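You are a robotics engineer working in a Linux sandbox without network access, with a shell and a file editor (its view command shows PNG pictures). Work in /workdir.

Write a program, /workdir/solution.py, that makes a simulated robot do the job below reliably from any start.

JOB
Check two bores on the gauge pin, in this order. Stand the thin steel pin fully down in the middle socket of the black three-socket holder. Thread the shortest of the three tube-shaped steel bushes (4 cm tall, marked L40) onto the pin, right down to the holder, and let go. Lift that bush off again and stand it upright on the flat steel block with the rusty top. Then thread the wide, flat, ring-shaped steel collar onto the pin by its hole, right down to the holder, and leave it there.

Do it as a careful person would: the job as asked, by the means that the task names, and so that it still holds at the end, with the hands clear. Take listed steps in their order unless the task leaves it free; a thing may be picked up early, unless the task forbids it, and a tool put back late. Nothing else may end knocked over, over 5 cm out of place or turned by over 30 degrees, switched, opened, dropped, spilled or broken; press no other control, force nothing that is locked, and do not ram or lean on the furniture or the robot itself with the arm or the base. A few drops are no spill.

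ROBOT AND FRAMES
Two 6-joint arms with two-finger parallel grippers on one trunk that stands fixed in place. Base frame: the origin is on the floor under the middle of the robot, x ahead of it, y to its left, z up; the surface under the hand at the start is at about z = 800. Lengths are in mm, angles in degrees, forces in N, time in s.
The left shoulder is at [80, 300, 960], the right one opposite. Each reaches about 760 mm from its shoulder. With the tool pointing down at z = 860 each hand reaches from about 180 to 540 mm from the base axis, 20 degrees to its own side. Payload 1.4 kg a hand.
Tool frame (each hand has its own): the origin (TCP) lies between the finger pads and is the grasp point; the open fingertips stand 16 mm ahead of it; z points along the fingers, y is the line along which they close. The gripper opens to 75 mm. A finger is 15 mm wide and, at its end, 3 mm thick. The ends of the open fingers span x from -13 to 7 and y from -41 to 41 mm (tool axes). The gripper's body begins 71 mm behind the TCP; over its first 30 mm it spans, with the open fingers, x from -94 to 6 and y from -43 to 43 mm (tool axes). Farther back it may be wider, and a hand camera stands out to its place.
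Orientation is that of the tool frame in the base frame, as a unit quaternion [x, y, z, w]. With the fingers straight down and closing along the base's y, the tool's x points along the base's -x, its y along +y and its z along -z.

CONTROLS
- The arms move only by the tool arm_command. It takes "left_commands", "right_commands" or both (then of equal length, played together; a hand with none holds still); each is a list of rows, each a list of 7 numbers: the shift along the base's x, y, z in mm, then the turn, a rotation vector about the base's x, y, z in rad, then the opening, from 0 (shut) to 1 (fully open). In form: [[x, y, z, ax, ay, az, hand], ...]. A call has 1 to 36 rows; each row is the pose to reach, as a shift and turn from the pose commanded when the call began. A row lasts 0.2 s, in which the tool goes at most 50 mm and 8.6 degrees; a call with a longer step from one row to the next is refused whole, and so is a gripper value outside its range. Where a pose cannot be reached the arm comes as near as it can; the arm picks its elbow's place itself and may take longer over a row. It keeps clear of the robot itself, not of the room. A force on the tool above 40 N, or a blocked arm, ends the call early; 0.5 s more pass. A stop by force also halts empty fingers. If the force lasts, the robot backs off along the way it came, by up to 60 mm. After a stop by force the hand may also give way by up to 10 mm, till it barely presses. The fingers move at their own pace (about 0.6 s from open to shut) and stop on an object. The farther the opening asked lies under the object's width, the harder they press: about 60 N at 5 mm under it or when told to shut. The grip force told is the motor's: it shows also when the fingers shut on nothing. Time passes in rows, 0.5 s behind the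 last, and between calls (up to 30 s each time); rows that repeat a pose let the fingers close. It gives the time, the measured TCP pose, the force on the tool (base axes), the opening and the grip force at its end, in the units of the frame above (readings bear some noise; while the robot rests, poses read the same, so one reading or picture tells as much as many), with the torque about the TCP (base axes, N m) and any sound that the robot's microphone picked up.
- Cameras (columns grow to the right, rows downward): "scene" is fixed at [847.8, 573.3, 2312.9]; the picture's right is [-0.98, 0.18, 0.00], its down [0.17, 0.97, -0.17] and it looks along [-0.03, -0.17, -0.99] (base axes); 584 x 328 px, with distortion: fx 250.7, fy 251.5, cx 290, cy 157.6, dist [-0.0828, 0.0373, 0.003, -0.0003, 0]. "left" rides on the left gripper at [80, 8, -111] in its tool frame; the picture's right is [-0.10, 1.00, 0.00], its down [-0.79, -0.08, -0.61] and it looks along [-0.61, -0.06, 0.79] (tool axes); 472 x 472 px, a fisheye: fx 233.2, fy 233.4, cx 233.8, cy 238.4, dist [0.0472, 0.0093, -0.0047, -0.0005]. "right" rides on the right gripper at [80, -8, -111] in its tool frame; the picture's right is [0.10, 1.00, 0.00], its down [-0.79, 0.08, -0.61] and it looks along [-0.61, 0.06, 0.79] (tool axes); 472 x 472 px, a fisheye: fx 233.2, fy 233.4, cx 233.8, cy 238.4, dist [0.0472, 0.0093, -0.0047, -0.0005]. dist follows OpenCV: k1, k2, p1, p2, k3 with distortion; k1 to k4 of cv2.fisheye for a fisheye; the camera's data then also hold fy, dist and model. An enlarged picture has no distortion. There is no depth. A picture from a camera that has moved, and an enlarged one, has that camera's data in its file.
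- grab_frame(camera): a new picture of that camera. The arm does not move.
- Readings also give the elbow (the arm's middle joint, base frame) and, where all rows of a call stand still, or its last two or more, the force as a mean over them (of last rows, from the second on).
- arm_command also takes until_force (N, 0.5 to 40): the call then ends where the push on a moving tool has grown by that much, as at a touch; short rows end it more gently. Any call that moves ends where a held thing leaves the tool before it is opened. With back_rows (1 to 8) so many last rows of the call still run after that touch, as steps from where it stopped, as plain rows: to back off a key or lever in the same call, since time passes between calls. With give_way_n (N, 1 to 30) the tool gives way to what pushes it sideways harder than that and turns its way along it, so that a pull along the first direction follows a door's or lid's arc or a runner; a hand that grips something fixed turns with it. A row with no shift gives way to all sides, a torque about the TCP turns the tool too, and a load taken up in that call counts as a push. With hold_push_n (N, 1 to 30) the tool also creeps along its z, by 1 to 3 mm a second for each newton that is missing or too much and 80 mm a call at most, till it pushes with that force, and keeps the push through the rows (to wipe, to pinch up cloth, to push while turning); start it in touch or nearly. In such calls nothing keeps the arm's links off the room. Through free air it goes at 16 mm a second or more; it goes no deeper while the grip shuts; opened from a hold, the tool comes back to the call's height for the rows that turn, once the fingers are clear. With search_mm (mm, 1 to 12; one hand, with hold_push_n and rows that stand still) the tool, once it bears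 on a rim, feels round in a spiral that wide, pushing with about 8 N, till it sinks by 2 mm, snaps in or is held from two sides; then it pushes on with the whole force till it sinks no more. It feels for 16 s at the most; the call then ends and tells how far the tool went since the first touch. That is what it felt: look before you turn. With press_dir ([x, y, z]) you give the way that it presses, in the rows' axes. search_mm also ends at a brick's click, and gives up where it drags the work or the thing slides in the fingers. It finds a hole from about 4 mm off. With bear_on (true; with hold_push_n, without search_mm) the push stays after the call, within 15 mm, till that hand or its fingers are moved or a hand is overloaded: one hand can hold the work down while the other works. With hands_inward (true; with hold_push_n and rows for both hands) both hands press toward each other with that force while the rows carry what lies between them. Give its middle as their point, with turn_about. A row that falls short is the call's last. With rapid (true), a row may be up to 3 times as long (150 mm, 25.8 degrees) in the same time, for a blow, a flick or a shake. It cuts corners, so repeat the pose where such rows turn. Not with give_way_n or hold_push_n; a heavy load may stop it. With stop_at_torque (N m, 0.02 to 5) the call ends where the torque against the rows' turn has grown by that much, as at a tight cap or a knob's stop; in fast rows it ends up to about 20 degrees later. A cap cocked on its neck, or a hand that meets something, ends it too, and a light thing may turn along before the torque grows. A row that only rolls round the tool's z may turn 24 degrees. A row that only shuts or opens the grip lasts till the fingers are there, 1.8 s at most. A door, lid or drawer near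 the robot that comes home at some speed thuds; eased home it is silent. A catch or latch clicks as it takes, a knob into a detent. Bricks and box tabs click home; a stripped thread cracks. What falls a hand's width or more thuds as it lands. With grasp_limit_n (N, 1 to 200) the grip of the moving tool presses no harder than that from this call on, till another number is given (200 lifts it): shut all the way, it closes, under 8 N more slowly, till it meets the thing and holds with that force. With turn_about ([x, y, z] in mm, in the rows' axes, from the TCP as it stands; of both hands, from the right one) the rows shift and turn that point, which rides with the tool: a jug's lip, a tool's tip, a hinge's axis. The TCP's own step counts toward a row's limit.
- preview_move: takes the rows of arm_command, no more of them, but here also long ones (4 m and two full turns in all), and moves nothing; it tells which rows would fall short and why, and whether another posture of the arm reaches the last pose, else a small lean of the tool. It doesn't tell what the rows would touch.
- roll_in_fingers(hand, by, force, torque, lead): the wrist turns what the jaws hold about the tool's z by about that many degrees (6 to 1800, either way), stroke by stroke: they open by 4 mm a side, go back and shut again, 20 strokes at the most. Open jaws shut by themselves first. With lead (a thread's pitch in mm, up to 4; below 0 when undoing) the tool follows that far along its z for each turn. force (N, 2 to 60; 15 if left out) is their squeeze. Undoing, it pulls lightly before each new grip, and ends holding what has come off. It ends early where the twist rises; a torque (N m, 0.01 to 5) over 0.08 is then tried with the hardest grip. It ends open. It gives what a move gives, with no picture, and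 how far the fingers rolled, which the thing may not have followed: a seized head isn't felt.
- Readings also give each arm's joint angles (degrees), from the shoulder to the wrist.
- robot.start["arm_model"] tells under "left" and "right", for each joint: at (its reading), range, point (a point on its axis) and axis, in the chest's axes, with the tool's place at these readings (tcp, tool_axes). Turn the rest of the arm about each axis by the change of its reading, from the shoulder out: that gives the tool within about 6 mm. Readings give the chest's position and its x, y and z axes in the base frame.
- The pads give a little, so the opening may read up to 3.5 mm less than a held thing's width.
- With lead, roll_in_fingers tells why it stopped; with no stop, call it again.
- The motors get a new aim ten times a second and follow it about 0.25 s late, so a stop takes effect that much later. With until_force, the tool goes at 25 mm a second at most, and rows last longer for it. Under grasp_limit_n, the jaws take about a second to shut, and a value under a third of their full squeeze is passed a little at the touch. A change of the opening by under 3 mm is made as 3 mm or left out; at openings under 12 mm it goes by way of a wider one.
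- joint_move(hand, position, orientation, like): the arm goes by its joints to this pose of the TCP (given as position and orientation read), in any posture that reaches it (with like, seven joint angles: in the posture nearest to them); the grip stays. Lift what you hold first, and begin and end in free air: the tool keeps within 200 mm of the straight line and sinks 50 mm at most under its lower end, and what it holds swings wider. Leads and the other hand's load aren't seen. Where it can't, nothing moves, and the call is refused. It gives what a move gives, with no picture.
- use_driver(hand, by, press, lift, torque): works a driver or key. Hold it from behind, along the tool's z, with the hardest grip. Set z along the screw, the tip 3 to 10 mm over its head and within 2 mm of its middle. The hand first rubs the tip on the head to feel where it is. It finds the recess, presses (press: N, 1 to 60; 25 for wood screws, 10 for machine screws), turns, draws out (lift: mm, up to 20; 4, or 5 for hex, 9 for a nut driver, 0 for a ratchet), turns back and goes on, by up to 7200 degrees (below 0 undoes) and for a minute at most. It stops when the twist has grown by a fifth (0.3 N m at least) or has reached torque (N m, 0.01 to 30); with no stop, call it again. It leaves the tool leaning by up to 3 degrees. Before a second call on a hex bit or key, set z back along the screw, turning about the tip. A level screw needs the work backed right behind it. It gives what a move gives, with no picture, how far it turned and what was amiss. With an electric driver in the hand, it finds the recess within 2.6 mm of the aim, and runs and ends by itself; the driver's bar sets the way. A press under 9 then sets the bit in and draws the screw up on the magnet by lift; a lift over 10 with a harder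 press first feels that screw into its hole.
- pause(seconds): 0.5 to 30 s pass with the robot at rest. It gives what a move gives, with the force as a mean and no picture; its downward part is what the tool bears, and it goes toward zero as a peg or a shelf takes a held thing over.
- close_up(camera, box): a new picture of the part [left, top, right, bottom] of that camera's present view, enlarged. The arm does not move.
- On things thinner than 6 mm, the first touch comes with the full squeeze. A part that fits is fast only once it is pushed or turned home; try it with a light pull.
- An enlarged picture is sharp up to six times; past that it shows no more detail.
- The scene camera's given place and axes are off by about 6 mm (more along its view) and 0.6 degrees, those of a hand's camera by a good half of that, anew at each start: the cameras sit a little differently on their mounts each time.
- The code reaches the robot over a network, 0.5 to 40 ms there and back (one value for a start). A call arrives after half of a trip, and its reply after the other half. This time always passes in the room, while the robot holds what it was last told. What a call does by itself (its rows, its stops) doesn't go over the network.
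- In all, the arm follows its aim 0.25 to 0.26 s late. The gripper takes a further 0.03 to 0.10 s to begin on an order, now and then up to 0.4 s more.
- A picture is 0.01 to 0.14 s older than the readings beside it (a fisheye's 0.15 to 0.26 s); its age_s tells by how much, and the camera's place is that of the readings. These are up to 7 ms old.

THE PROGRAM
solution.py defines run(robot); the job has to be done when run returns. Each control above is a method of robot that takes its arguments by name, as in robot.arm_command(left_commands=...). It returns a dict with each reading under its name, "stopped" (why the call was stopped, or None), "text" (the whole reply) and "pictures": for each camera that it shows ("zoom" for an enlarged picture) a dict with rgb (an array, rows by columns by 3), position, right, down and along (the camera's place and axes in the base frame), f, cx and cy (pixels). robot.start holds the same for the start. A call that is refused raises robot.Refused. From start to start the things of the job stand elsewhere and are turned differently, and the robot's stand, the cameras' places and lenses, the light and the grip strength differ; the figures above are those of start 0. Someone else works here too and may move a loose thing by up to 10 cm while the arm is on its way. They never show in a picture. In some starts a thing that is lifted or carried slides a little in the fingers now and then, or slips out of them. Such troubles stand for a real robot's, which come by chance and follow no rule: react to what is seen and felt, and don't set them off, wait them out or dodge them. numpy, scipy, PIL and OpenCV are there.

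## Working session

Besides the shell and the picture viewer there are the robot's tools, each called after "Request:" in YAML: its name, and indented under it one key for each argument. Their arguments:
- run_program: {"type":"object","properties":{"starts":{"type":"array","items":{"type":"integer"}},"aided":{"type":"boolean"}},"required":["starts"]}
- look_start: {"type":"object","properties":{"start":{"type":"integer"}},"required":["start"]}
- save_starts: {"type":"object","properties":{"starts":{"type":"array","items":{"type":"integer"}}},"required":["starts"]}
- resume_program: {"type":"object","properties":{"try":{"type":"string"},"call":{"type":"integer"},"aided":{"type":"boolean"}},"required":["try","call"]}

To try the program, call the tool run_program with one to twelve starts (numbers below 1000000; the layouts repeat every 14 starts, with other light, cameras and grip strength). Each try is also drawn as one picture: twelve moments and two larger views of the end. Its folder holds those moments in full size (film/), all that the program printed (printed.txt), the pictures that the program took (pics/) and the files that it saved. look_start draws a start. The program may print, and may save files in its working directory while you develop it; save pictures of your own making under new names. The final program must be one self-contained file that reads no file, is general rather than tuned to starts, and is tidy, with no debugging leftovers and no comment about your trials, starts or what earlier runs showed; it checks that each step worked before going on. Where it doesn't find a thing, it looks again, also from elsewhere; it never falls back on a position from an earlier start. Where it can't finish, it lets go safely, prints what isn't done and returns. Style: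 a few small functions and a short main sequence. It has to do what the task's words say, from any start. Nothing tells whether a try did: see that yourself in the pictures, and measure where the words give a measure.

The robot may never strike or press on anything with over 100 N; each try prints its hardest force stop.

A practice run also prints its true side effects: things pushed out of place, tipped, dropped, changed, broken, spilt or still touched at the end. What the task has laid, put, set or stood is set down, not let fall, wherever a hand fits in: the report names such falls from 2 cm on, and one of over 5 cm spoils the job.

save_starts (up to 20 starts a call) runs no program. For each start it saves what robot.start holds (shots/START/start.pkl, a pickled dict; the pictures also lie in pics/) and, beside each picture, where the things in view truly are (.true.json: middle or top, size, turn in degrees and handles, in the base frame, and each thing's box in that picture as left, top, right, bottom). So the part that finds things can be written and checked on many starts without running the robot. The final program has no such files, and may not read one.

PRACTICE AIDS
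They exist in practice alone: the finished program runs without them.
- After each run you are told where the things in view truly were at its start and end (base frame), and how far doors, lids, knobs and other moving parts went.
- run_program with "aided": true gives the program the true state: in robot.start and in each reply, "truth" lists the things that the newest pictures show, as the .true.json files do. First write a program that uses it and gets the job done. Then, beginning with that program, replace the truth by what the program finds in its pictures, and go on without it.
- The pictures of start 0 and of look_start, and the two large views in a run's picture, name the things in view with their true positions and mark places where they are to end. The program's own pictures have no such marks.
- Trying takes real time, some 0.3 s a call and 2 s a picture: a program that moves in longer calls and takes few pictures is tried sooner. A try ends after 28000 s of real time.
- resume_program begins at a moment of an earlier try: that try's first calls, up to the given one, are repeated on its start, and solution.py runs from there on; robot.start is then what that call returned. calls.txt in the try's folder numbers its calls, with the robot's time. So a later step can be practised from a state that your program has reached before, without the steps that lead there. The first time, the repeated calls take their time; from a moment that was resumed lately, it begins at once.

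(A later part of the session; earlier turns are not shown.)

```bash
cd /workdir; ls; wc -l src/*.py; cat src/a_vision.py
```

```text
__pycache__
build.py
dev.py
ed.py
lib.py
notes.txt
pics
runs
shots
solution.py
src
start0
tmp
vis.py
  398 src/a_vision.py
  175 src/b_arm.py
  202 src/c_bench.py
  269 src/d_steps.py
 1044 total
"""Check two bores on the gauge pin.

Things are found by fitting their outlines to camera pictures. The arms are
soft and misread their pose, so every grasp and every placing is steered by
the hand's own camera, relative to the thing itself.
Poses are 4x4 matrices, lengths mm; a thing's origin is the middle of its foot.
"""
import cv2
import numpy as np
from scipy.spatial.transform import Rotation

TABLE = 800.0
SAFE = TABLE + 95  # clears all that stands on the table
FOUND = 0.4  # share of an outline that must lie on edges
UP = np.array([0.0, 0.0, 1.0])
SPOTS = np.array([[x, y, TABLE] for x in range(280, 730, 15) for y in range(-405, 410, 15)])
inv, norm = np.linalg.inv, np.linalg.norm


class Trouble(Exception):
    """A step did not go as planned."""


# ---------------------------------------------------------------- geometry

def turn(vector):
    return Rotation.from_rotvec(vector).as_matrix()


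def turn_between(start, end):
    return Rotation.from_matrix(end[:3, :3] @ start[:3, :3].T).as_rotvec()


def pose(position, rotation=np.eye(3)):
    result = np.eye(4)
    result[:3, :3], result[:3, 3] = rotation, position
    return result


def moved(start, shift, vector=(0, 0, 0)):
    return pose(start[:3, 3] + shift, turn(vector) @ start[:3, :3])


def swung(start, point, vector):
    """A pose turned about a point."""
    return pose(point + turn(vector) @ (start[:3, 3] - point), turn(vector) @ start[:3, :3])


def carry(frame, points):
    return np.asarray(points) @ frame[:3, :3].T + frame[:3, 3]


def upright(x, y, yaw=0.0, z=TABLE):
    return pose([x, y, z], turn(UP * yaw))


def lying(tube, x, y, yaw):
    """The pose of a tube on its side, with its middle over a point of the table."""
    return upright(x, y, yaw, TABLE + tube.radius) @ pose([-tube.height / 2, 0, 0], turn([0, np.pi / 2, 0]))


def lies(frame):
    return frame[2, 2] < 0.5


def righted(frame, axis=UP):
    """A pose turned the shortest way till its z is along an axis."""
    return moved(frame, 0, Rotation.align_vectors([axis], [frame[:3, 2]])[0].as_rotvec())


def middle(shape, where):
    return carry(where, UP * shape.height / 2)


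def yaw_of(frame, axis=0):
    return np.arctan2(frame[1, axis], frame[0, axis])


def settled(shape, frame):
    """The nearest pose in which a thing rests on the table."""
    if lies(frame):
        return lying(shape, *middle(shape, frame)[:2], yaw_of(frame, 2))
    return upright(*frame[:2, 3], yaw_of(frame))


def apart(a, b):
    return norm(a[:2, 3] - b[:2, 3])


# ------------------------------------------------------------------ shapes
# edges(eye) lists the outline seen from eye: a point and a direction per mm.
# tone is the colour of the top's patches against the table's, with its tolerance
# (logarithms of brightness, red over green, green over blue).

DARK = ((-1.0, 0.02, 0.0), (0.6, 0.08, 0.1))
RUSTY = ((-0.2, 0.2, 0.06), (0.6, 0.14, 0.1))
STEEL = ((-0.6, 0.03, 0.02), (1.5, 0.1, 0.1))
BRIGHT = ((-0.1, 0.0, 0.0), (0.7, 0.08, 0.1))


def arc(radius, z, first=0.0, last=2 * np.pi, x=0.0):
    count = int((last - first) * radius) + 1
    angle = first + (last - first) * (np.arange(count) + 0.5) / count
    c, s, o = np.cos(angle), np.sin(angle), np.zeros(count)
    return np.c_[x + radius * c, radius * s, o + z, -s, c, o]


def line(start, end):
    span = np.subtract(end, start)
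    count = int(norm(span)) + 1
    return np.c_[start + np.outer((np.arange(count) + 0.5) / count, span),
                 np.tile(span / norm(span), (count, 1))]


class Tube:
    """A chamfered cylinder, solid if its bore is 0."""
    grain, yaws, chamfer = 1.5, [0.0], 0.8

    def __init__(self, name, tone, radius, bore, height):
        self.name, self.tone = name, tone
        self.radius, self.bore, self.height = radius, bore, height
        self.patches = [(0, 0, height)]

    def edges(self, eye):
        r, h, c = self.radius, self.height, self.chamfer
        half = np.arccos(min(1, r / norm(eye[:2])))
        sides = np.arctan2(eye[1], eye[0]) + np.array([-half, half])
        parts = [arc(r, z, *sides) for z in (c, h - c)]
        parts += [line([x, y, 1], [x, y, h - 1])
                  for x, y in zip(r * np.cos(sides), r * np.sin(sides))]
        if not 0 < eye[2] < h:
            parts += [arc(rim, h * (eye[2] > 0)) for rim in (r - c, self.bore) if rim]
        return np.vstack(parts)

    def side(self, eye):
        """A grid of points, 1 mm apart, on the side that faces eye."""
        facing = np.arctan2(eye[1], eye[0])
        return np.array([arc(self.radius, z, facing - 1, facing + 1)[:, :3]
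                         for z in range(3, self.height - 2)])

    def distance(self, points):
        return np.maximum(norm(points[..., :2], axis=-1) - self.radius,
                          abs(points[..., 2] - self.height / 2) - self.height / 2)


class Box:
    """A cuboid with round holes (x, radius) in its top."""
    grain, yaws, bevel = 2.0, np.radians(np.arange(0, 180, 6)), 0.3

    def __init__(self, name, tone, length, width, height, holes=()):
        self.name, self.tone, self.height, self.holes = name, tone, height, holes
        self.half = np.array([length, width]) / 2
        self.radius = norm(self.half)
        self.patches = [(length / 3, 0, height), (-length / 3, 0, height)]

    def edges(self, eye):
        (a, b), h = self.half - self.bevel, self.height - self.bevel
        corners = [(a, b), (-a, b), (-a, -b), (a, -b), (a, b)]
        facing = [eye[1] > b, eye[0] < -a, eye[1] < -b, eye[0] > a]
        parts = [arc(radius, self.height, x=x) for x, radius in self.holes]
        for i, (p, q) in enumerate(zip(corners, corners[1:])):
            parts.append(line([*p, h], [*q, h]))
            if facing[i]:
                parts.append(line([*p, 0], [*q, 0]))
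            if facing[i] or facing[i - 1]:
                parts.append(line([*p, 0], [*p, h]))
        return np.vstack(parts)

    def distance(self, points):
        return np.maximum((abs(points[..., :2]) - self.half).max(-1),
                          points[..., 2] - self.height)


class Fingers:
    """The open fingers' outline as the hand's camera sees it, in tool axes."""
    grain, height = 0.7, 0
    knots = np.array([[6.5, 49.4, -23], [6.5, 44.45, -9.3], [6.5, 40.1, 16],
                      [6.5, 37.5, 16], [-6.5, 37.5, 16], [-30.4, 37.5, -17]])

    def edges(self, eye):
        return np.vstack([line(p, q)
                          for knots in (self.knots, self.knots * [1, -1, 1])
                          for p, q in zip(knots, knots[1:])])


HOLDER = Box("holder", DARK, 130, 44, 30, [(-40, 8.12), (0, 8.62), (40, 9.12)])
BLOCK = Box("block", RUSTY, 100, 60, 35)
PIN = Tube("pin", BRIGHT, 8.44, 0, 60)
COLLAR = Tube("collar", STEEL, 30, 18.8, 22)
BUSHES = [Tube(f"bush L{height}", STEEL, 20, 13.3, height) for height in (40, 50, 60)]
BUSH, LONG_BUSH = BUSHES[0], BUSHES[-1]
STUB = Tube("stub's flange", STEEL, 37, 0, 12)
GRIP_HEIGHT = {PIN: 52, BUSH: 28, COLLAR: 21}


# ------------------------------------------------------------------ vision

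def camera_pose(picture):
    axes = np.array([picture["right"], picture["down"], picture["along"]]).T
    return pose(picture["position"], Rotation.from_matrix(axes).as_matrix())


class View:
    """An undistorted picture, with the pose of the camera that took it."""

    def __init__(self, picture, camera):
        self.camera, self.eye, self.f = camera, camera[:3, 3], picture["f"]
        self.centre = np.array([picture["cx"], picture["cy"]])
        self.rgb = picture["rgb"].astype(np.float32)
        self.smooth = cv2.GaussianBlur(self.rgb, (0, 0), 0.7)
        steps = norm(np.diff(cv2.blur(self.smooth, (1, 7)), axis=1), axis=2)
        self.noise = 1.5 * np.median(steps) + 0.3

    def project(self, points):
        local = carry(inv(self.camera), points)
        return self.centre + self.f * local[..., :2] / np.maximum(local[..., 2:], 1)

    def zoom_at(self, where):
        """Pixels per mm at a pose."""
        return self.f / max(carry(inv(self.camera), where[:3, 3])[2], 50)

    def outline(self, shape, where):
        """The outline's points, their pixels, and its normals in the picture."""
        edges = shape.edges(carry(inv(where), self.eye))
        points = carry(where, edges[:, :3])
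        pixels = self.project(points)
        along = self.project(points + 0.1 * edges[:, 3:] @ where[:3, :3].T) - pixels
        length = norm(along, axis=1) + 1e-9
        spaced = np.diff(np.cumsum(length) // (0.1 * shape.grain * self.zoom_at(where)), prepend=-1) > 0
        return points[spaced], pixels[spaced], (along[:, ::-1] * [1, -1] / length[:, None])[spaced]

    def crossings(self, pixels, normals, reach):
        """Offsets and strengths (0 to 1) of the sharp edges along each normal."""
        steps = np.arange(-reach - 4, reach + 4.1, 0.5)
        across = pixels[:, None] + steps[:, None] * normals[:, None]
        along = normals[:, None, ::-1] * [-1, 1]
        colour = np.mean([cv2.remap(self.smooth, np.float32(across + k * along), None,
                                    cv2.INTER_LINEAR, borderMode=cv2.BORDER_REPLICATE)
                          for k in range(-3, 4)], axis=0)
        fine = norm(colour[:, 10:-6] - colour[:, 6:-10], axis=2) / 2
        wide = norm(colour[:, 16:] - colour[:, :-16], axis=2) / 8
        a, b, c = fine[:, :-2], fine[:, 1:-1], fine[:, 2:]
        offsets = steps[9:-9] + np.clip((a - c) / np.minimum(a - 2 * b + c, -1e-6), -1, 1) / 4
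        inside = ((pixels > 3) & (pixels < np.subtract(self.rgb.shape[1::-1], 4))).all(1)
        sharp = np.maximum(b - wide[:, 1:-1], 0) * (b >= a) * (b > c) * inside[:, None]
        return offsets, sharp ** 2 / (sharp ** 2 + self.noise ** 2)

    def fit(self, shape, guess, slack):
        """Pull a pose onto the edges; slack is its doubt (mm, degrees).

        Returns the share of the outline that lies on edges, and the pose.
        """
        prior = np.diag(np.repeat([slack[0], np.radians(slack[1])], 3) ** -2.0)
        where = guess
        for width in (1, 0.7, 0.5, 0.35, 0.25, 0.2):
            width = max(0.7, width * self.zoom_at(guess))
            points, pixels, normals = self.outline(shape, where)
            offsets, strength = self.crossings(pixels, normals, np.ceil(3 * width + 1))
            motions = [*np.eye(3), *(np.cross(e, points - where[:3, 3]) for e in np.eye(3))]
            slopes = np.array([((self.project(points + 1e-4 * m) - pixels) * normals).sum(1)
                               for m in motions]).T / 1e-4
            gone = np.r_[where[:3, 3] - guess[:3, 3], turn_between(guess, where)]
            step = np.zeros(6)
            for _ in range(6):
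                match = strength * np.exp(-0.5 * ((offsets - (slopes @ step)[:, None]) / width) ** 2)
                weight = match ** 2 / ((match ** 2).sum(1, keepdims=True) + 0.1) / (2 * width) ** 2
                step = np.linalg.solve(slopes.T * weight.sum(1) @ slopes + prior,
                                       slopes.T @ (weight * offsets).sum(1) - prior @ gone)
            where = moved(where, step[:3], step[3:])
        return match.max(1).mean(), where

    def directions(self, scale):
        """A scaled-down map of sharp edges, as cosine and sine of twice their angle."""
        small = cv2.resize(self.rgb, None, fx=scale, fy=scale, interpolation=cv2.INTER_AREA)
        (gx, gy), wide = ([cv2.Sobel(cv2.GaussianBlur(small, (0, 0), blur), -1, *axis) / 8
                           for axis in ((1, 0), (0, 1))] for blur in (0.8, 2.5))
        power = (gx * gx + gy * gy).sum(2) + 1e-6
        sharp = np.maximum(np.sqrt(power) - norm(np.dstack(wide), axis=2), 0) ** 2
        weight = sharp / (sharp + np.median(power) + 0.1) / power
        return np.dstack([(gx * gx - gy * gy).sum(2) * weight, 2 * (gx * gy).sum(2) * weight])

    def seek(self, shape, guesses, reach):
        """Slide each guess across the picture by up to reach mm; best matches first."""
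        scale = min(1, 1 / shape.grain / np.median([self.zoom_at(g) for g in guesses]))
        field, border = self.directions(scale), 400
        size = field.shape[1::-1]
        field = np.pad(field, ((border, border), (border, border), (0, 0)))
        matches = []
        for guess in guesses:
            _, pixels, normals = self.outline(shape, guess)
            cells = np.round((pixels + 0.5) * scale - 0.5).astype(int)
            room = int(reach * self.zoom_at(guess) * scale) + 1
            low, high = cells.min(0), cells.max(0) + 1
            if min(low) - room < -border or max(high - size) + room > border:
                continue
            stencil = np.zeros((*(high - low)[::-1], 2), np.float32)
            a, b = normals.T
            np.add.at(stencil, tuple((cells - low).T[::-1]), np.c_[a * a - b * b, 2 * a * b])
            (u0, v0), (u1, v1) = low + border - room, high + border + room
            scores = cv2.matchTemplate(field[v0:v1, u0:u1], stencil, cv2.TM_CCORR)
            _, score, _, spot = cv2.minMaxLoc(scores)
            shift = self.camera[:3, :2] @ np.subtract(spot, room) / scale / self.zoom_at(guess)
            ray = guess[:3, 3] - self.eye
            matches.append((score / len(cells), swung(guess, self.eye, np.cross(ray, shift) / (ray @ ray))))
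        return [where for _, where in sorted(matches, key=lambda m: -m[0])]

    def spread(self, shape, poses, count, alike=3):
        """The first so many poses, with only a few at any one spot of the picture."""
        kept, spots = [], np.zeros((0, 2))
        for where in poses:
            spot = self.project([middle(shape, where)])
            if len(kept) < count and sum(norm(spots - spot, axis=1) < 12 * self.zoom_at(where)) < alike:
                kept, spots = kept + [where], np.r_[spots, spot]
        return kept

    def find(self, shape, guess, slack, reach, tries=120):
        """The best fit within reach mm of a guess, tried at many distances and tilts."""
        ray = (guess[:3, 3] - self.eye) / norm(guess[:3, 3] - self.eye)
        draws = np.random.default_rng(0).uniform(-1.5, 1.5, (tries, 4))
        guesses = [moved(guess, ray * d[0] * slack[0], d[1:] * np.radians(slack[1])) for d in draws]
        starts = [guess] + self.spread(shape, self.seek(shape, guesses, reach), tries // 24)
        return max((self.fit(shape, start, slack) for start in starts), key=lambda fit: fit[0])

    def sample(self, image, points):
        """An image's values at a grid of points, not a number outside of it."""
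        return cv2.remap(image, np.float32(self.project(points)), None,
                         cv2.INTER_LINEAR, borderValue=(np.nan,) * 3)

    def suits(self, shape, patches):
        """How well (0 to 1) the colour at each point would suit a thing's top."""
        size = int(25 * self.zoom_at(pose(SPOTS.mean(0))))
        soft = np.log(cv2.blur(self.rgb, (size, size)) + 1)
        table, tops = (self.sample(soft, [points])[0] for points in (SPOTS, patches))
        red, green, blue = (tops - np.nanmedian(table, axis=0)).T
        misfit = (np.c_[green, red - green, green - blue] - shape.tone[0]) / shape.tone[1]
        return np.nan_to_num(np.exp(-0.5 * (misfit ** 4).sum(1)))

    def hunt(self, shape, guesses, slack):
        """Fits of a thing resting on the table, from guesses up to 35 mm off."""
        for guess in self.spread(shape, self.seek(shape, guesses, 35), 30, 2) if guesses else []:
            ray, drop = guess[:3, 3] - self.eye, (settled(shape, guess) - guess)[2, 3]
            yield self.fit(shape, settled(shape, moved(guess, ray * drop / ray[2])), slack)

    def scan(self, shape, slack):
        """Places on the table where a thing of this shape may stand, with their scores."""
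        cells = coarse(SPOTS[self.suits(shape, SPOTS + UP * shape.height) > 0.5])
        guesses = [upright(x, y, yaw) for x, y in cells for yaw in shape.yaws]
        return [(quality * self.suits(shape, carry(where, shape.patches)).mean(), where)
                for quality, where in self.hunt(shape, guesses, slack)]

    def scan_fallen(self, tube, slack, before):
        """Places where a tube may have come to lie since an earlier view, with their scores.

        There the picture has changed, and its shading runs along the tube.
        """
        change = norm(self.smooth - before.smooth, axis=2)
        change = np.float32(change > 4 * np.median(change) + 2)
        cells = coarse(SPOTS[self.sample(cv2.blur(change, (15, 15)), [SPOTS + UP * tube.radius])[0] > 0.4])
        finds = []
        for yaws in np.radians(np.arange(0, 180, 7.5)).reshape(4, -1):
            guesses = [lying(tube, x, y, yaw) for x, y in cells for yaw in yaws]
            for quality, where in self.hunt(tube, guesses, slack):
                side = carry(where, tube.side(carry(inv(where), self.eye)))
                colour = self.sample(self.smooth, side)
                along, across = (np.mean(np.diff(colour, axis=axis) ** 2) for axis in (0, 1))
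                note("fallen", quality, across / along, self.sample(change, side).mean(), middle(tube, where).round(), np.degrees(yaw_of(where, 2)).round(), quiet=quality < 0.4)
                if across > 3.5 * along and self.sample(change, side).mean() > 0.5:
                    finds.append((quality + 0.15, where))
        return finds


def coarse(spots):
    return np.unique(np.round(spots[:, :2] / 50) * 50, axis=0)


def scene_view(robot):
    """The whole work area from the fixed camera, stitched from enlarged pictures."""
    whole = robot.start["pictures"]["scene"]
    camera, frame = camera_pose(whole), np.array(whole["rgb"].shape[1::-1])
    pixels = View(whole, camera).project(np.vstack([SPOTS, SPOTS + 70 * UP]))
    size = frame * np.clip(whole["f"] / 1500, 1 / 6, 1)
    low = np.clip(pixels.min(0) - 3, 0, frame - size)
    high = np.clip(pixels.max(0) + 3 - size, low, frame - size)
    columns, rows = map(np.linspace, low, high, np.ceil((high - low) / (size - 4)).astype(int) + 1)
    tiles = [zoom(robot, "scene", (u, v), (u, v) + size) for u in columns for v in rows]
    f = tiles[0]["f"]
    shifts = [-np.array([tile["cx"], tile["cy"]]) * f / tile["f"] for tile in tiles]
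    corner = np.min(shifts, axis=0)
    rgb = np.zeros((*(np.ptp(shifts, axis=0) + frame).astype(int)[::-1], 3), np.uint8)
    for tile, shift in zip(tiles, shifts):
        cv2.warpAffine(tile["rgb"], np.c_[np.eye(2) * f / tile["f"], shift - corner],
                       rgb.shape[1::-1], rgb, borderMode=cv2.BORDER_TRANSPARENT)
    return View({"rgb": rgb, "f": f, "cx": -corner[0], "cy": -corner[1]}, camera)


def zoom(robot, camera, low, high):
    box = [round(float(edge)) for edge in (*low, *high)]
    return robot.close_up(camera=camera, box=box)["pictures"]["zoom"]
```

```bash
cd /workdir; cat src/b_arm.py src/c_bench.py
```

```text
# -------------------------------------------------------------------- arms

def tool_axes(yaw, pitch):
    """Fingers down, leaning outward by pitch, heading along yaw (degrees)."""
    return Rotation.from_euler("yz", [180 - pitch, yaw], degrees=True).as_matrix()


def hand_points(gap):
    """Points on the fingers (gap mm apart), the body and the camera, in tool axes."""
    y = gap / 2
    rims = [[(6.5, y + 22, -50), (6.5, y + 7, -9), (6.5, y + 3, 16), (-6.5, y + 3, 16),
             (-36, y + 12, -25), (-90, y + 22, -45), (-94, 0, -71)],
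            [(6.5, y, 16), (-6.5, y, 16), (-36, y, -25), (-90, y, -45)],
            [(60, 28, -95), (100, 28, -95), (100, 0, -95)],
            [(100, 28, -95), (100, 28, -130), (100, 0, -130)]]
    points = np.vstack([line(p, q)[::4, :3] for rim in rims for p, q in zip(rim, rim[1:])])
    return np.vstack([points, points * [1, -1, 1]])


OPEN_HAND = hand_points(75)


def aloft(hand, grip):
    """The pose above the hand's in which hand and load clear everything on the table."""
    lowest = min(carry(hand, OPEN_HAND)[:, 2].min(), (hand @ grip)[2, 3])
    return moved(hand, UP * max(0, SAFE - lowest))


class Chain:
    """An arm's kinematics, for many poses at once."""

    def __init__(self, start, side):
        model, chest = start["arm_model"][side], np.array(start["chest position"])
        self.free = np.ptp(model["range"], axis=1) > 0
        self.home, self.limits = (np.radians(model[key])[self.free] for key in ("at", "range"))
        self.points = np.array(model["point"])[self.free] + chest
        self.axes = np.array(model["axis"])[self.free]
        self.tool = pose(model["tcp"] + chest, np.transpose(model["tool_axes"]))

    def forward(self, joints):
        """Tool positions, rotations and Jacobians (a radian counts as 200 mm)."""
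        rotation, shift = np.tile(np.eye(3), (len(joints), 1, 1)), np.zeros((len(joints), 3))
        axes, points = [], []
        for axis, point, angles in zip(self.axes, self.points, (joints - self.home).T):
            axes.append(rotation @ axis)
            points.append(rotation @ point + shift)
            rotation = rotation @ turn(np.outer(angles, axis))
            shift = points[-1] - rotation @ point
        tip = rotation @ self.tool[:3, 3] + shift
        jacobian = np.dstack([np.c_[np.cross(a, tip - p), 200 * a] for a, p in zip(axes, points)])
        return tip, rotation @ self.tool[:3, :3], jacobian

    def strain(self, positions, rotations):
        """A cost per pose: near 0 if it is easy to reach, large if out of reach."""
        joints = np.tile(self.home, (len(positions), 1))
        for _ in range(25):
            tip, rotation, jacobian = self.forward(joints)
            twist = Rotation.from_matrix(rotations @ rotation.swapaxes(1, 2)).as_rotvec()
            miss, back = np.c_[positions - tip, 200 * twist], jacobian.swapaxes(1, 2)
            step = np.linalg.solve(back @ jacobian + 100 * np.eye(6), back @ miss[..., None])[..., 0]
            step /= np.maximum(1, abs(step).max(1, keepdims=True) / 0.4)
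            joints = np.clip(joints + step, *self.limits.T)
        room = np.degrees(abs(joints[..., None] - self.limits).min(2))
        wanted = np.array([10, 10, 65, 20, 20, 15])
        return 2 * norm(miss, axis=1) + 15 * (np.maximum(0, 1 - room / wanted) ** 2).sum(1)


class Arm:
    """An arm whose pose is its reading, corrected by what its camera last saw."""

    def __init__(self, robot, side):
        self.robot, self.side, self.reply = robot, side, robot.start
        self.sign = 1 if side == "left" else -1
        self.chain, self.lens = Chain(robot.start, side), robot.start["pictures"][side]
        self.offset, self.lean = np.zeros(3), np.eye(3)
        self.mount = inv(self.pose) @ camera_pose(self.lens)
        self.gap, self.held, self.grip = 75, None, None

    def read(self, name):
        return np.array(self.reply[f"{self.side}_{name}"])

    @property
    def pose(self):
        rotation = Rotation.from_quat(self.read("orientation")).as_matrix()
        return pose(self.read("position") + self.offset, self.lean @ rotation)

    @property
    def load(self):
        """The pose of the thing in the fingers."""
        return self.pose @ self.grip

    def holds(self):
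        return bool(self.held) and abs(self.read("gripper_width") + 1 - 2 * self.held.radius) < 3

    def correct(self, seen, true):
        """Take in that what was seen at one pose truly is at another."""
        fix, before = true @ inv(seen), self.pose[:3, 3]
        self.offset = self.offset + carry(fix, before) - before
        self.lean = fix[:3, :3] @ self.lean

    def strain(self, goals):
        return self.chain.strain(goals[:, :3, 3] - self.offset, self.lean.T @ goals[:, :3, :3])

    def follow(self, *goals, step=40):
        """Move along straight lines through the goals, by up to step mm a row."""
        start, rows = self.pose, [np.zeros(6)]
        for goal in goals:
            last, end = rows[-1], np.r_[goal[:3, 3] - start[:3, 3], turn_between(start, goal)]
            count = int(max(norm((end - last)[:3]) / step, norm((end - last)[3:]) / 0.12)) + 1
            rows += list(np.linspace(last, end, count + 1)[1:])
        commands = [[*map(float, row), self.gap / 75] for row in rows[1:] + rows[-1:]]
        self.reply = self.robot.arm_command(**{f"{self.side}_commands": commands})
        if self.reply["stopped"]:
            raise Trouble(f"the {self.side} arm was stopped: {self.reply['stopped']}")

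    def reach(self, goal, step=10):
        """Move to a goal and make up for the lag of the soft joints."""
        for _ in range(4):
            self.follow(goal, step=step)
            if norm(goal[:3, 3] - self.pose[:3, 3]) < 1.2:
                break

    def jaws(self, gap):
        self.gap = gap
        self.follow(self.pose)

    def aloft(self, goal):
        return aloft(goal, self.grip if self.held else np.eye(4))

    def heading(self, point):
        """The direction from the shoulder to a point."""
        return np.arctan2(*(point - self.chain.points[0])[1::-1])

    def rest(self):
        for _ in range(5):
            before = self.read("position")
            self.reply = self.robot.pause(seconds=0.5)
            if norm(self.read("position") - before) < 1:
                break

    def travel(self, goal):
        """Go over the things to above a goal; a wide turn goes by way of an easy posture."""
        if norm(turn_between(self.pose, goal)) > 1.9:
            way = (self.pose + goal)[:3, 3] / 2
            easy = pose(way, tool_axes(np.degrees(self.heading(way)), 25))
            self.follow(self.aloft(self.pose), moved(self.aloft(easy), 20 * UP), step=30)
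        self.follow(self.aloft(self.pose), self.aloft(goal), step=30)
        self.rest()

    def park(self):
        """Clear the fixed camera's view; a load stays over the table."""
        x, y = (350, 340) if self.held else (230, 400)
        self.travel(pose([x, y * self.sign, 960], tool_axes(30 * self.sign, 0)))

    def view(self, things, margin):
        """An enlarged picture of the things and of margin mm around them."""
        camera = self.pose @ self.mount
        local = np.vstack([carry(inv(camera) @ where, shape.edges((inv(where) @ camera)[:3, 3])[:, :3])
                           for shape, where in things])
        aside = norm(local[:, :2], axis=1, keepdims=True) + 1e-6
        pixels = self.lens["f"] * np.arctan2(aside, local[:, 2:]) * local[:, :2] / aside
        pixels += [self.lens["cx"], self.lens["cy"]]
        half = np.ptp(pixels, axis=0).max() / 2 + self.lens["f"] * margin / norm(local, axis=1).mean()
        half = np.clip(half, 40, 130)
        middle = np.clip((pixels.min(0) + pixels.max(0)) / 2, half + 10, len(self.lens["rgb"]) - half - 10)
        return View(zoom(self.robot, self.side, middle - half, middle + half), camera)

    def calibrate(self):
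        """Find how the camera truly sits on the hand, from the fingers in its picture."""
        view = self.view([(Fingers(), self.pose)], 3)
        quality, fingers = view.find(Fingers(), self.pose, (5, 0.5), 8)
        if quality > FOUND:
            self.mount = inv(fingers) @ view.camera


# --------------------------------------------------------------- the bench

class Bench:
    """Where the things are, and the two arms."""

    def __init__(self, robot):
        self.robot = robot
        self.arms = [Arm(robot, "left"), Arm(robot, "right")]
        self.places = {}  # things on the table: their poses
        self.seats = {}  # things on a base: the base and the height over its foot
        self.others = []  # further bushes, as obstacles
        self.misses = []  # finds that proved wrong
        self.before = None  # the scene before the present step
        self.vacant = []  # spots of the table known to be free
        self.refuge = None  # where the held thing can be left

    def where(self, shape):
        if shape not in self.seats:
            return self.places[shape]
        base, height = self.seats[shape]
        return moved(self.places[base], UP * height)

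    def obstacles(self, but):
        return self.others + [(shape, self.where(shape))
                              for shape in {*self.places, *self.seats} - {but}]

    def forget(self, shape):
        self.places.pop(shape, None)
        self.seats.pop(shape, None)

    def views(self, scene):
        """The fixed camera's view, then the free hands' views from place after place."""
        yield scene, (10, 2)
        for arm in (arm for arm in self.arms if not arm.held):
            for x, y in ((380, 240), (450, 220), (450, 50), (380, 30)):
                arm.travel(pose([x, y * arm.sign, 980], tool_axes(-10 * arm.sign, 20)))
                yield arm.view([(BLOCK, upright(x + 20, y * arm.sign))], 100), (15, 4)
            arm.park()

    def survey(self, *wanted):
        """Find the things on the table anew, looking on until the wanted ones are there."""
        for arm in self.arms:
            arm.park()
        scene = scene_view(self.robot)
        busy = {*self.seats, *(arm.held for arm in self.arms)}
        wanted = {*wanted, *(base for base, _ in self.seats.values())} - busy
        finds = [(0.5, shape, where) for shape, where in self.places.items()]
        for tube in wanted & {PIN, BUSH} if self.before else ():
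            finds += self.rated(tube, scene.scan_fallen(tube, (10, 2), self.before))
        self.before = self.before or scene
        for view, slack in self.views(scene):
            bushes = view.scan(BUSH, slack)
            finds += [(0, LONG_BUSH, where) for score, where in bushes if score > 0.5]
            for shape in {HOLDER, BLOCK, STUB, PIN, COLLAR, BUSH} - busy:
                finds += self.rated(shape, bushes if shape is BUSH else view.scan(shape, slack))
            self.sort_out(finds)
            for ring in wanted & {BUSH, COLLAR} if HOLDER in self.places else ():
                if scene.find(ring, moved(self.where(HOLDER), UP * HOLDER.height), (6, 1), 12, 24)[0] > 0.5:
                    self.forget(ring)
                    self.seats[ring] = HOLDER, HOLDER.height
            note("survey", {s.name: w[:2, 3].round().tolist() + ["lying"] * int(lies(w)) for s, w in self.places.items()}, [w[:2, 3].round().tolist() for s, w in self.others], [s.name for s in self.seats], view=view, fits=self.places.items())
            if wanted <= {*self.places, *self.seats}:
                return
        raise Trouble("not found: " + ", ".join(shape.name for shape in wanted - {*self.places}))

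    def rated(self, shape, finds):
        """The finds worth trying, rated down where they are far off or have proved wrong."""
        for score, where in finds:
            doubt = 0.15 * sum(other is shape and lies(at) == lies(where) and apart(at, where) < 35
                               for other, at in self.misses)
            if score > max(0.5, 0.4 + doubt):
                yield score - doubt - norm(where[:2, 3]) / 4000, shape, where

    def sort_out(self, finds):
        """Give each shape its best find that is clear of the others, the bases first."""
        self.places, self.others = {}, []
        for _, shape, where in sorted(finds, key=lambda find: (isinstance(find[1], Tube), -find[0])):
            where = settled(shape, where)
            if any(other.distance(carry(inv(at), middle(shape, where))) < 8
                   for other, at in [*self.places.items(), *self.others]):
                continue
            if shape is LONG_BUSH:
                self.others.append((shape, where))
            else:
                self.places.setdefault(shape, where)

    def best_pose(self, arm, shape, where, grip):
        """The cost and the hand's pose that best hold a round thing at a place."""
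        if lies(where):
            asides, ways = 0, (0, np.pi)
            frames = [lying(shape, *middle(shape, where)[:2], yaw_of(where, 2) + end) @ upright(0, 0, spin, 0)
                      for end in ways for spin in ways]
        else:
            asides = np.radians(np.arange(-130, 131, 10))
            spins = arm.heading(where[:3, 3]) + asides - yaw_of(inv(grip)) + np.pi
            frames = [pose(where[:3, 3], turn(UP * spin)) for spin in spins]
        goals = np.array(frames) @ inv(grip)
        cost = self.cost(arm, shape, goals, grip) + 2 * asides ** 2
        return cost.min(), goals[cost.argmin()]

    def cost(self, arm, shape, goals, grip):
        """How hard each pose of the hand is to reach, and how near it comes to other things."""
        above = np.array([aloft(goal, grip) for goal in goals])
        cost = arm.strain(np.vstack([goals, above])).reshape(2, -1).max(0)
        hand = hand_points(gap_for(shape))
        points = np.array([carry(goal, hand) for goal in goals])
        cost += 10 * np.exp((TABLE - points[:, hand[:, 2] < -20, 2].min(1)) / 8)
        for other, at in self.obstacles(shape):
            room = other.distance(carry(inv(at), points)).min(1)
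            cost += 10 * np.exp(-room / 5) + 100 * (room < 2)
        return cost

    def plan(self, shape, where, target):
        """The cost, arm and grip that best serve both to pick a thing and to put it."""
        pitches, height, shy, options = range(0, 46, 5), GRIP_HEIGHT[shape], 0, []
        if lies(where):
            pitches, shy = (-50, -45, 58), max(0, 19.5 - shape.radius)
        if lies(target):
            pitches, height = (-90, -75, -60, -45), shape.height / 2
        for arm in self.arms:
            for pitch in pitches:
                grip = inv(pose(UP * height, tool_axes(0, pitch)) @ pose(-UP * shy))
                costs = (self.best_pose(arm, shape, where, grip)[0],
                         self.best_pose(arm, shape, target, leaned(shape, grip, target))[0])
                options.append((sum(costs) + abs(pitch) / 20, arm, grip))
        return min(options, key=lambda option: option[0])

    def rescue(self, shape, where):
        """Where to take a fallen thing: upright if the hand can turn so far, else to lie more handily."""
        options = [(self.plan(shape, where, spot)[0], spot) for spot in self.vacant]
        if min(cost for cost, _ in options) > 35:
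            for spot in self.vacant:
                for yaw in np.radians(np.arange(0, 180, 20)):
                    laid = lying(shape, *spot[:2, 3], yaw)
                    options.append((self.plan(shape, where, laid)[0] + self.plan(shape, laid, spot)[0], laid))
        return min(options, key=lambda option: option[0])[1]

    def spot(self, arm, shape):
        """A first, wide look at a thing after travelling there."""
        where = self.where(shape)
        view = arm.view([(shape, where)], 50)
        quality, seen = view.find(shape, view.find(shape, where, (10, 6), 55, 240)[1], (5, 3), 6)
        if shape is HOLDER:
            about = upright(0, 0, np.pi, 0)
            other = view.fit(shape, seen @ about, (3, 2))
            if other[0] > quality:
                (quality, seen), where = other, where @ about
        note("spot", shape.name, quality, view=view, fits=[(shape, seen)], diff=(where, seen))
        if quality < FOUND:
            self.misses.append((shape, self.places.pop(shape)))
            raise Trouble(f"the {shape.name} is not where it seemed to be")
        self.places[shape] = where if apart(where, seen) < 35 else settled(shape, seen)
        arm.correct(seen, stood(shape, self.where(shape), seen))

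    def look(self, arm, shape, load=True):
        """Correct the arm's pose by a thing close by, and its grip by the thing it holds."""
        things = [(shape, self.where(shape))] + [(arm.held, arm.load) for _ in [0] if arm.held and load]
        view = arm.view(things, 8)
        seen = [track(view, s, where) for s, where in things]
        note("look", np.array([view.fit(s, w, (.1, .1))[0] for (s, _), w in zip(things, seen)]), view=view, fits=[(s, w) for (s, _), w in zip(things, seen)], diffs=[(a[1], b) for a, b in zip(things, seen)])
        if arm.held and load:
            arm.grip = inv(arm.pose) @ seen[1]
        arm.correct(seen[0], stood(shape, things[0][1], seen[0]))


def gap_for(shape):
    return min(75, 2 * shape.radius + 24)


def pitch_of(grip):
    """How far the fingers lean outward when the thing in them is upright."""
    return np.degrees(np.arctan2(-grip[0, 2], -grip[2, 2]))


def leaned(shape, grip, target):
    """The grip to plan with, so that a thing comes to its target leaning where that helps.

    The pin enters its tight socket aslant; a bush that is stood on the table
    drops flat by itself, which keeps a steep hand off the table.
    """
    if lies(target):
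        lean = 0
    elif target[2, 3] > TABLE:
        lean = 10 * (shape is PIN)
    else:
        lean = (np.clip(pitch_of(grip), -30, 40) - pitch_of(grip)) * (shape is BUSH)
    return moved(grip, 0, [0, np.radians(lean), 0])


def stood(shape, where, seen):
    """A thing's place, with a round thing turned as it was seen."""
    return pose(where[:3, 3], righted(seen, where[:3, 2])[:3, :3]) if isinstance(shape, Tube) else where


def track(view, shape, guess):
    quality, seen = view.find(shape, guess, (3, 2), 10, tries=24)
    if quality < FOUND:
        note("lost", shape.name, quality, view=view, fits=[(shape, seen)], diff=(guess, seen))
        raise Trouble(f"lost sight of the {shape.name}")
    return seen
```

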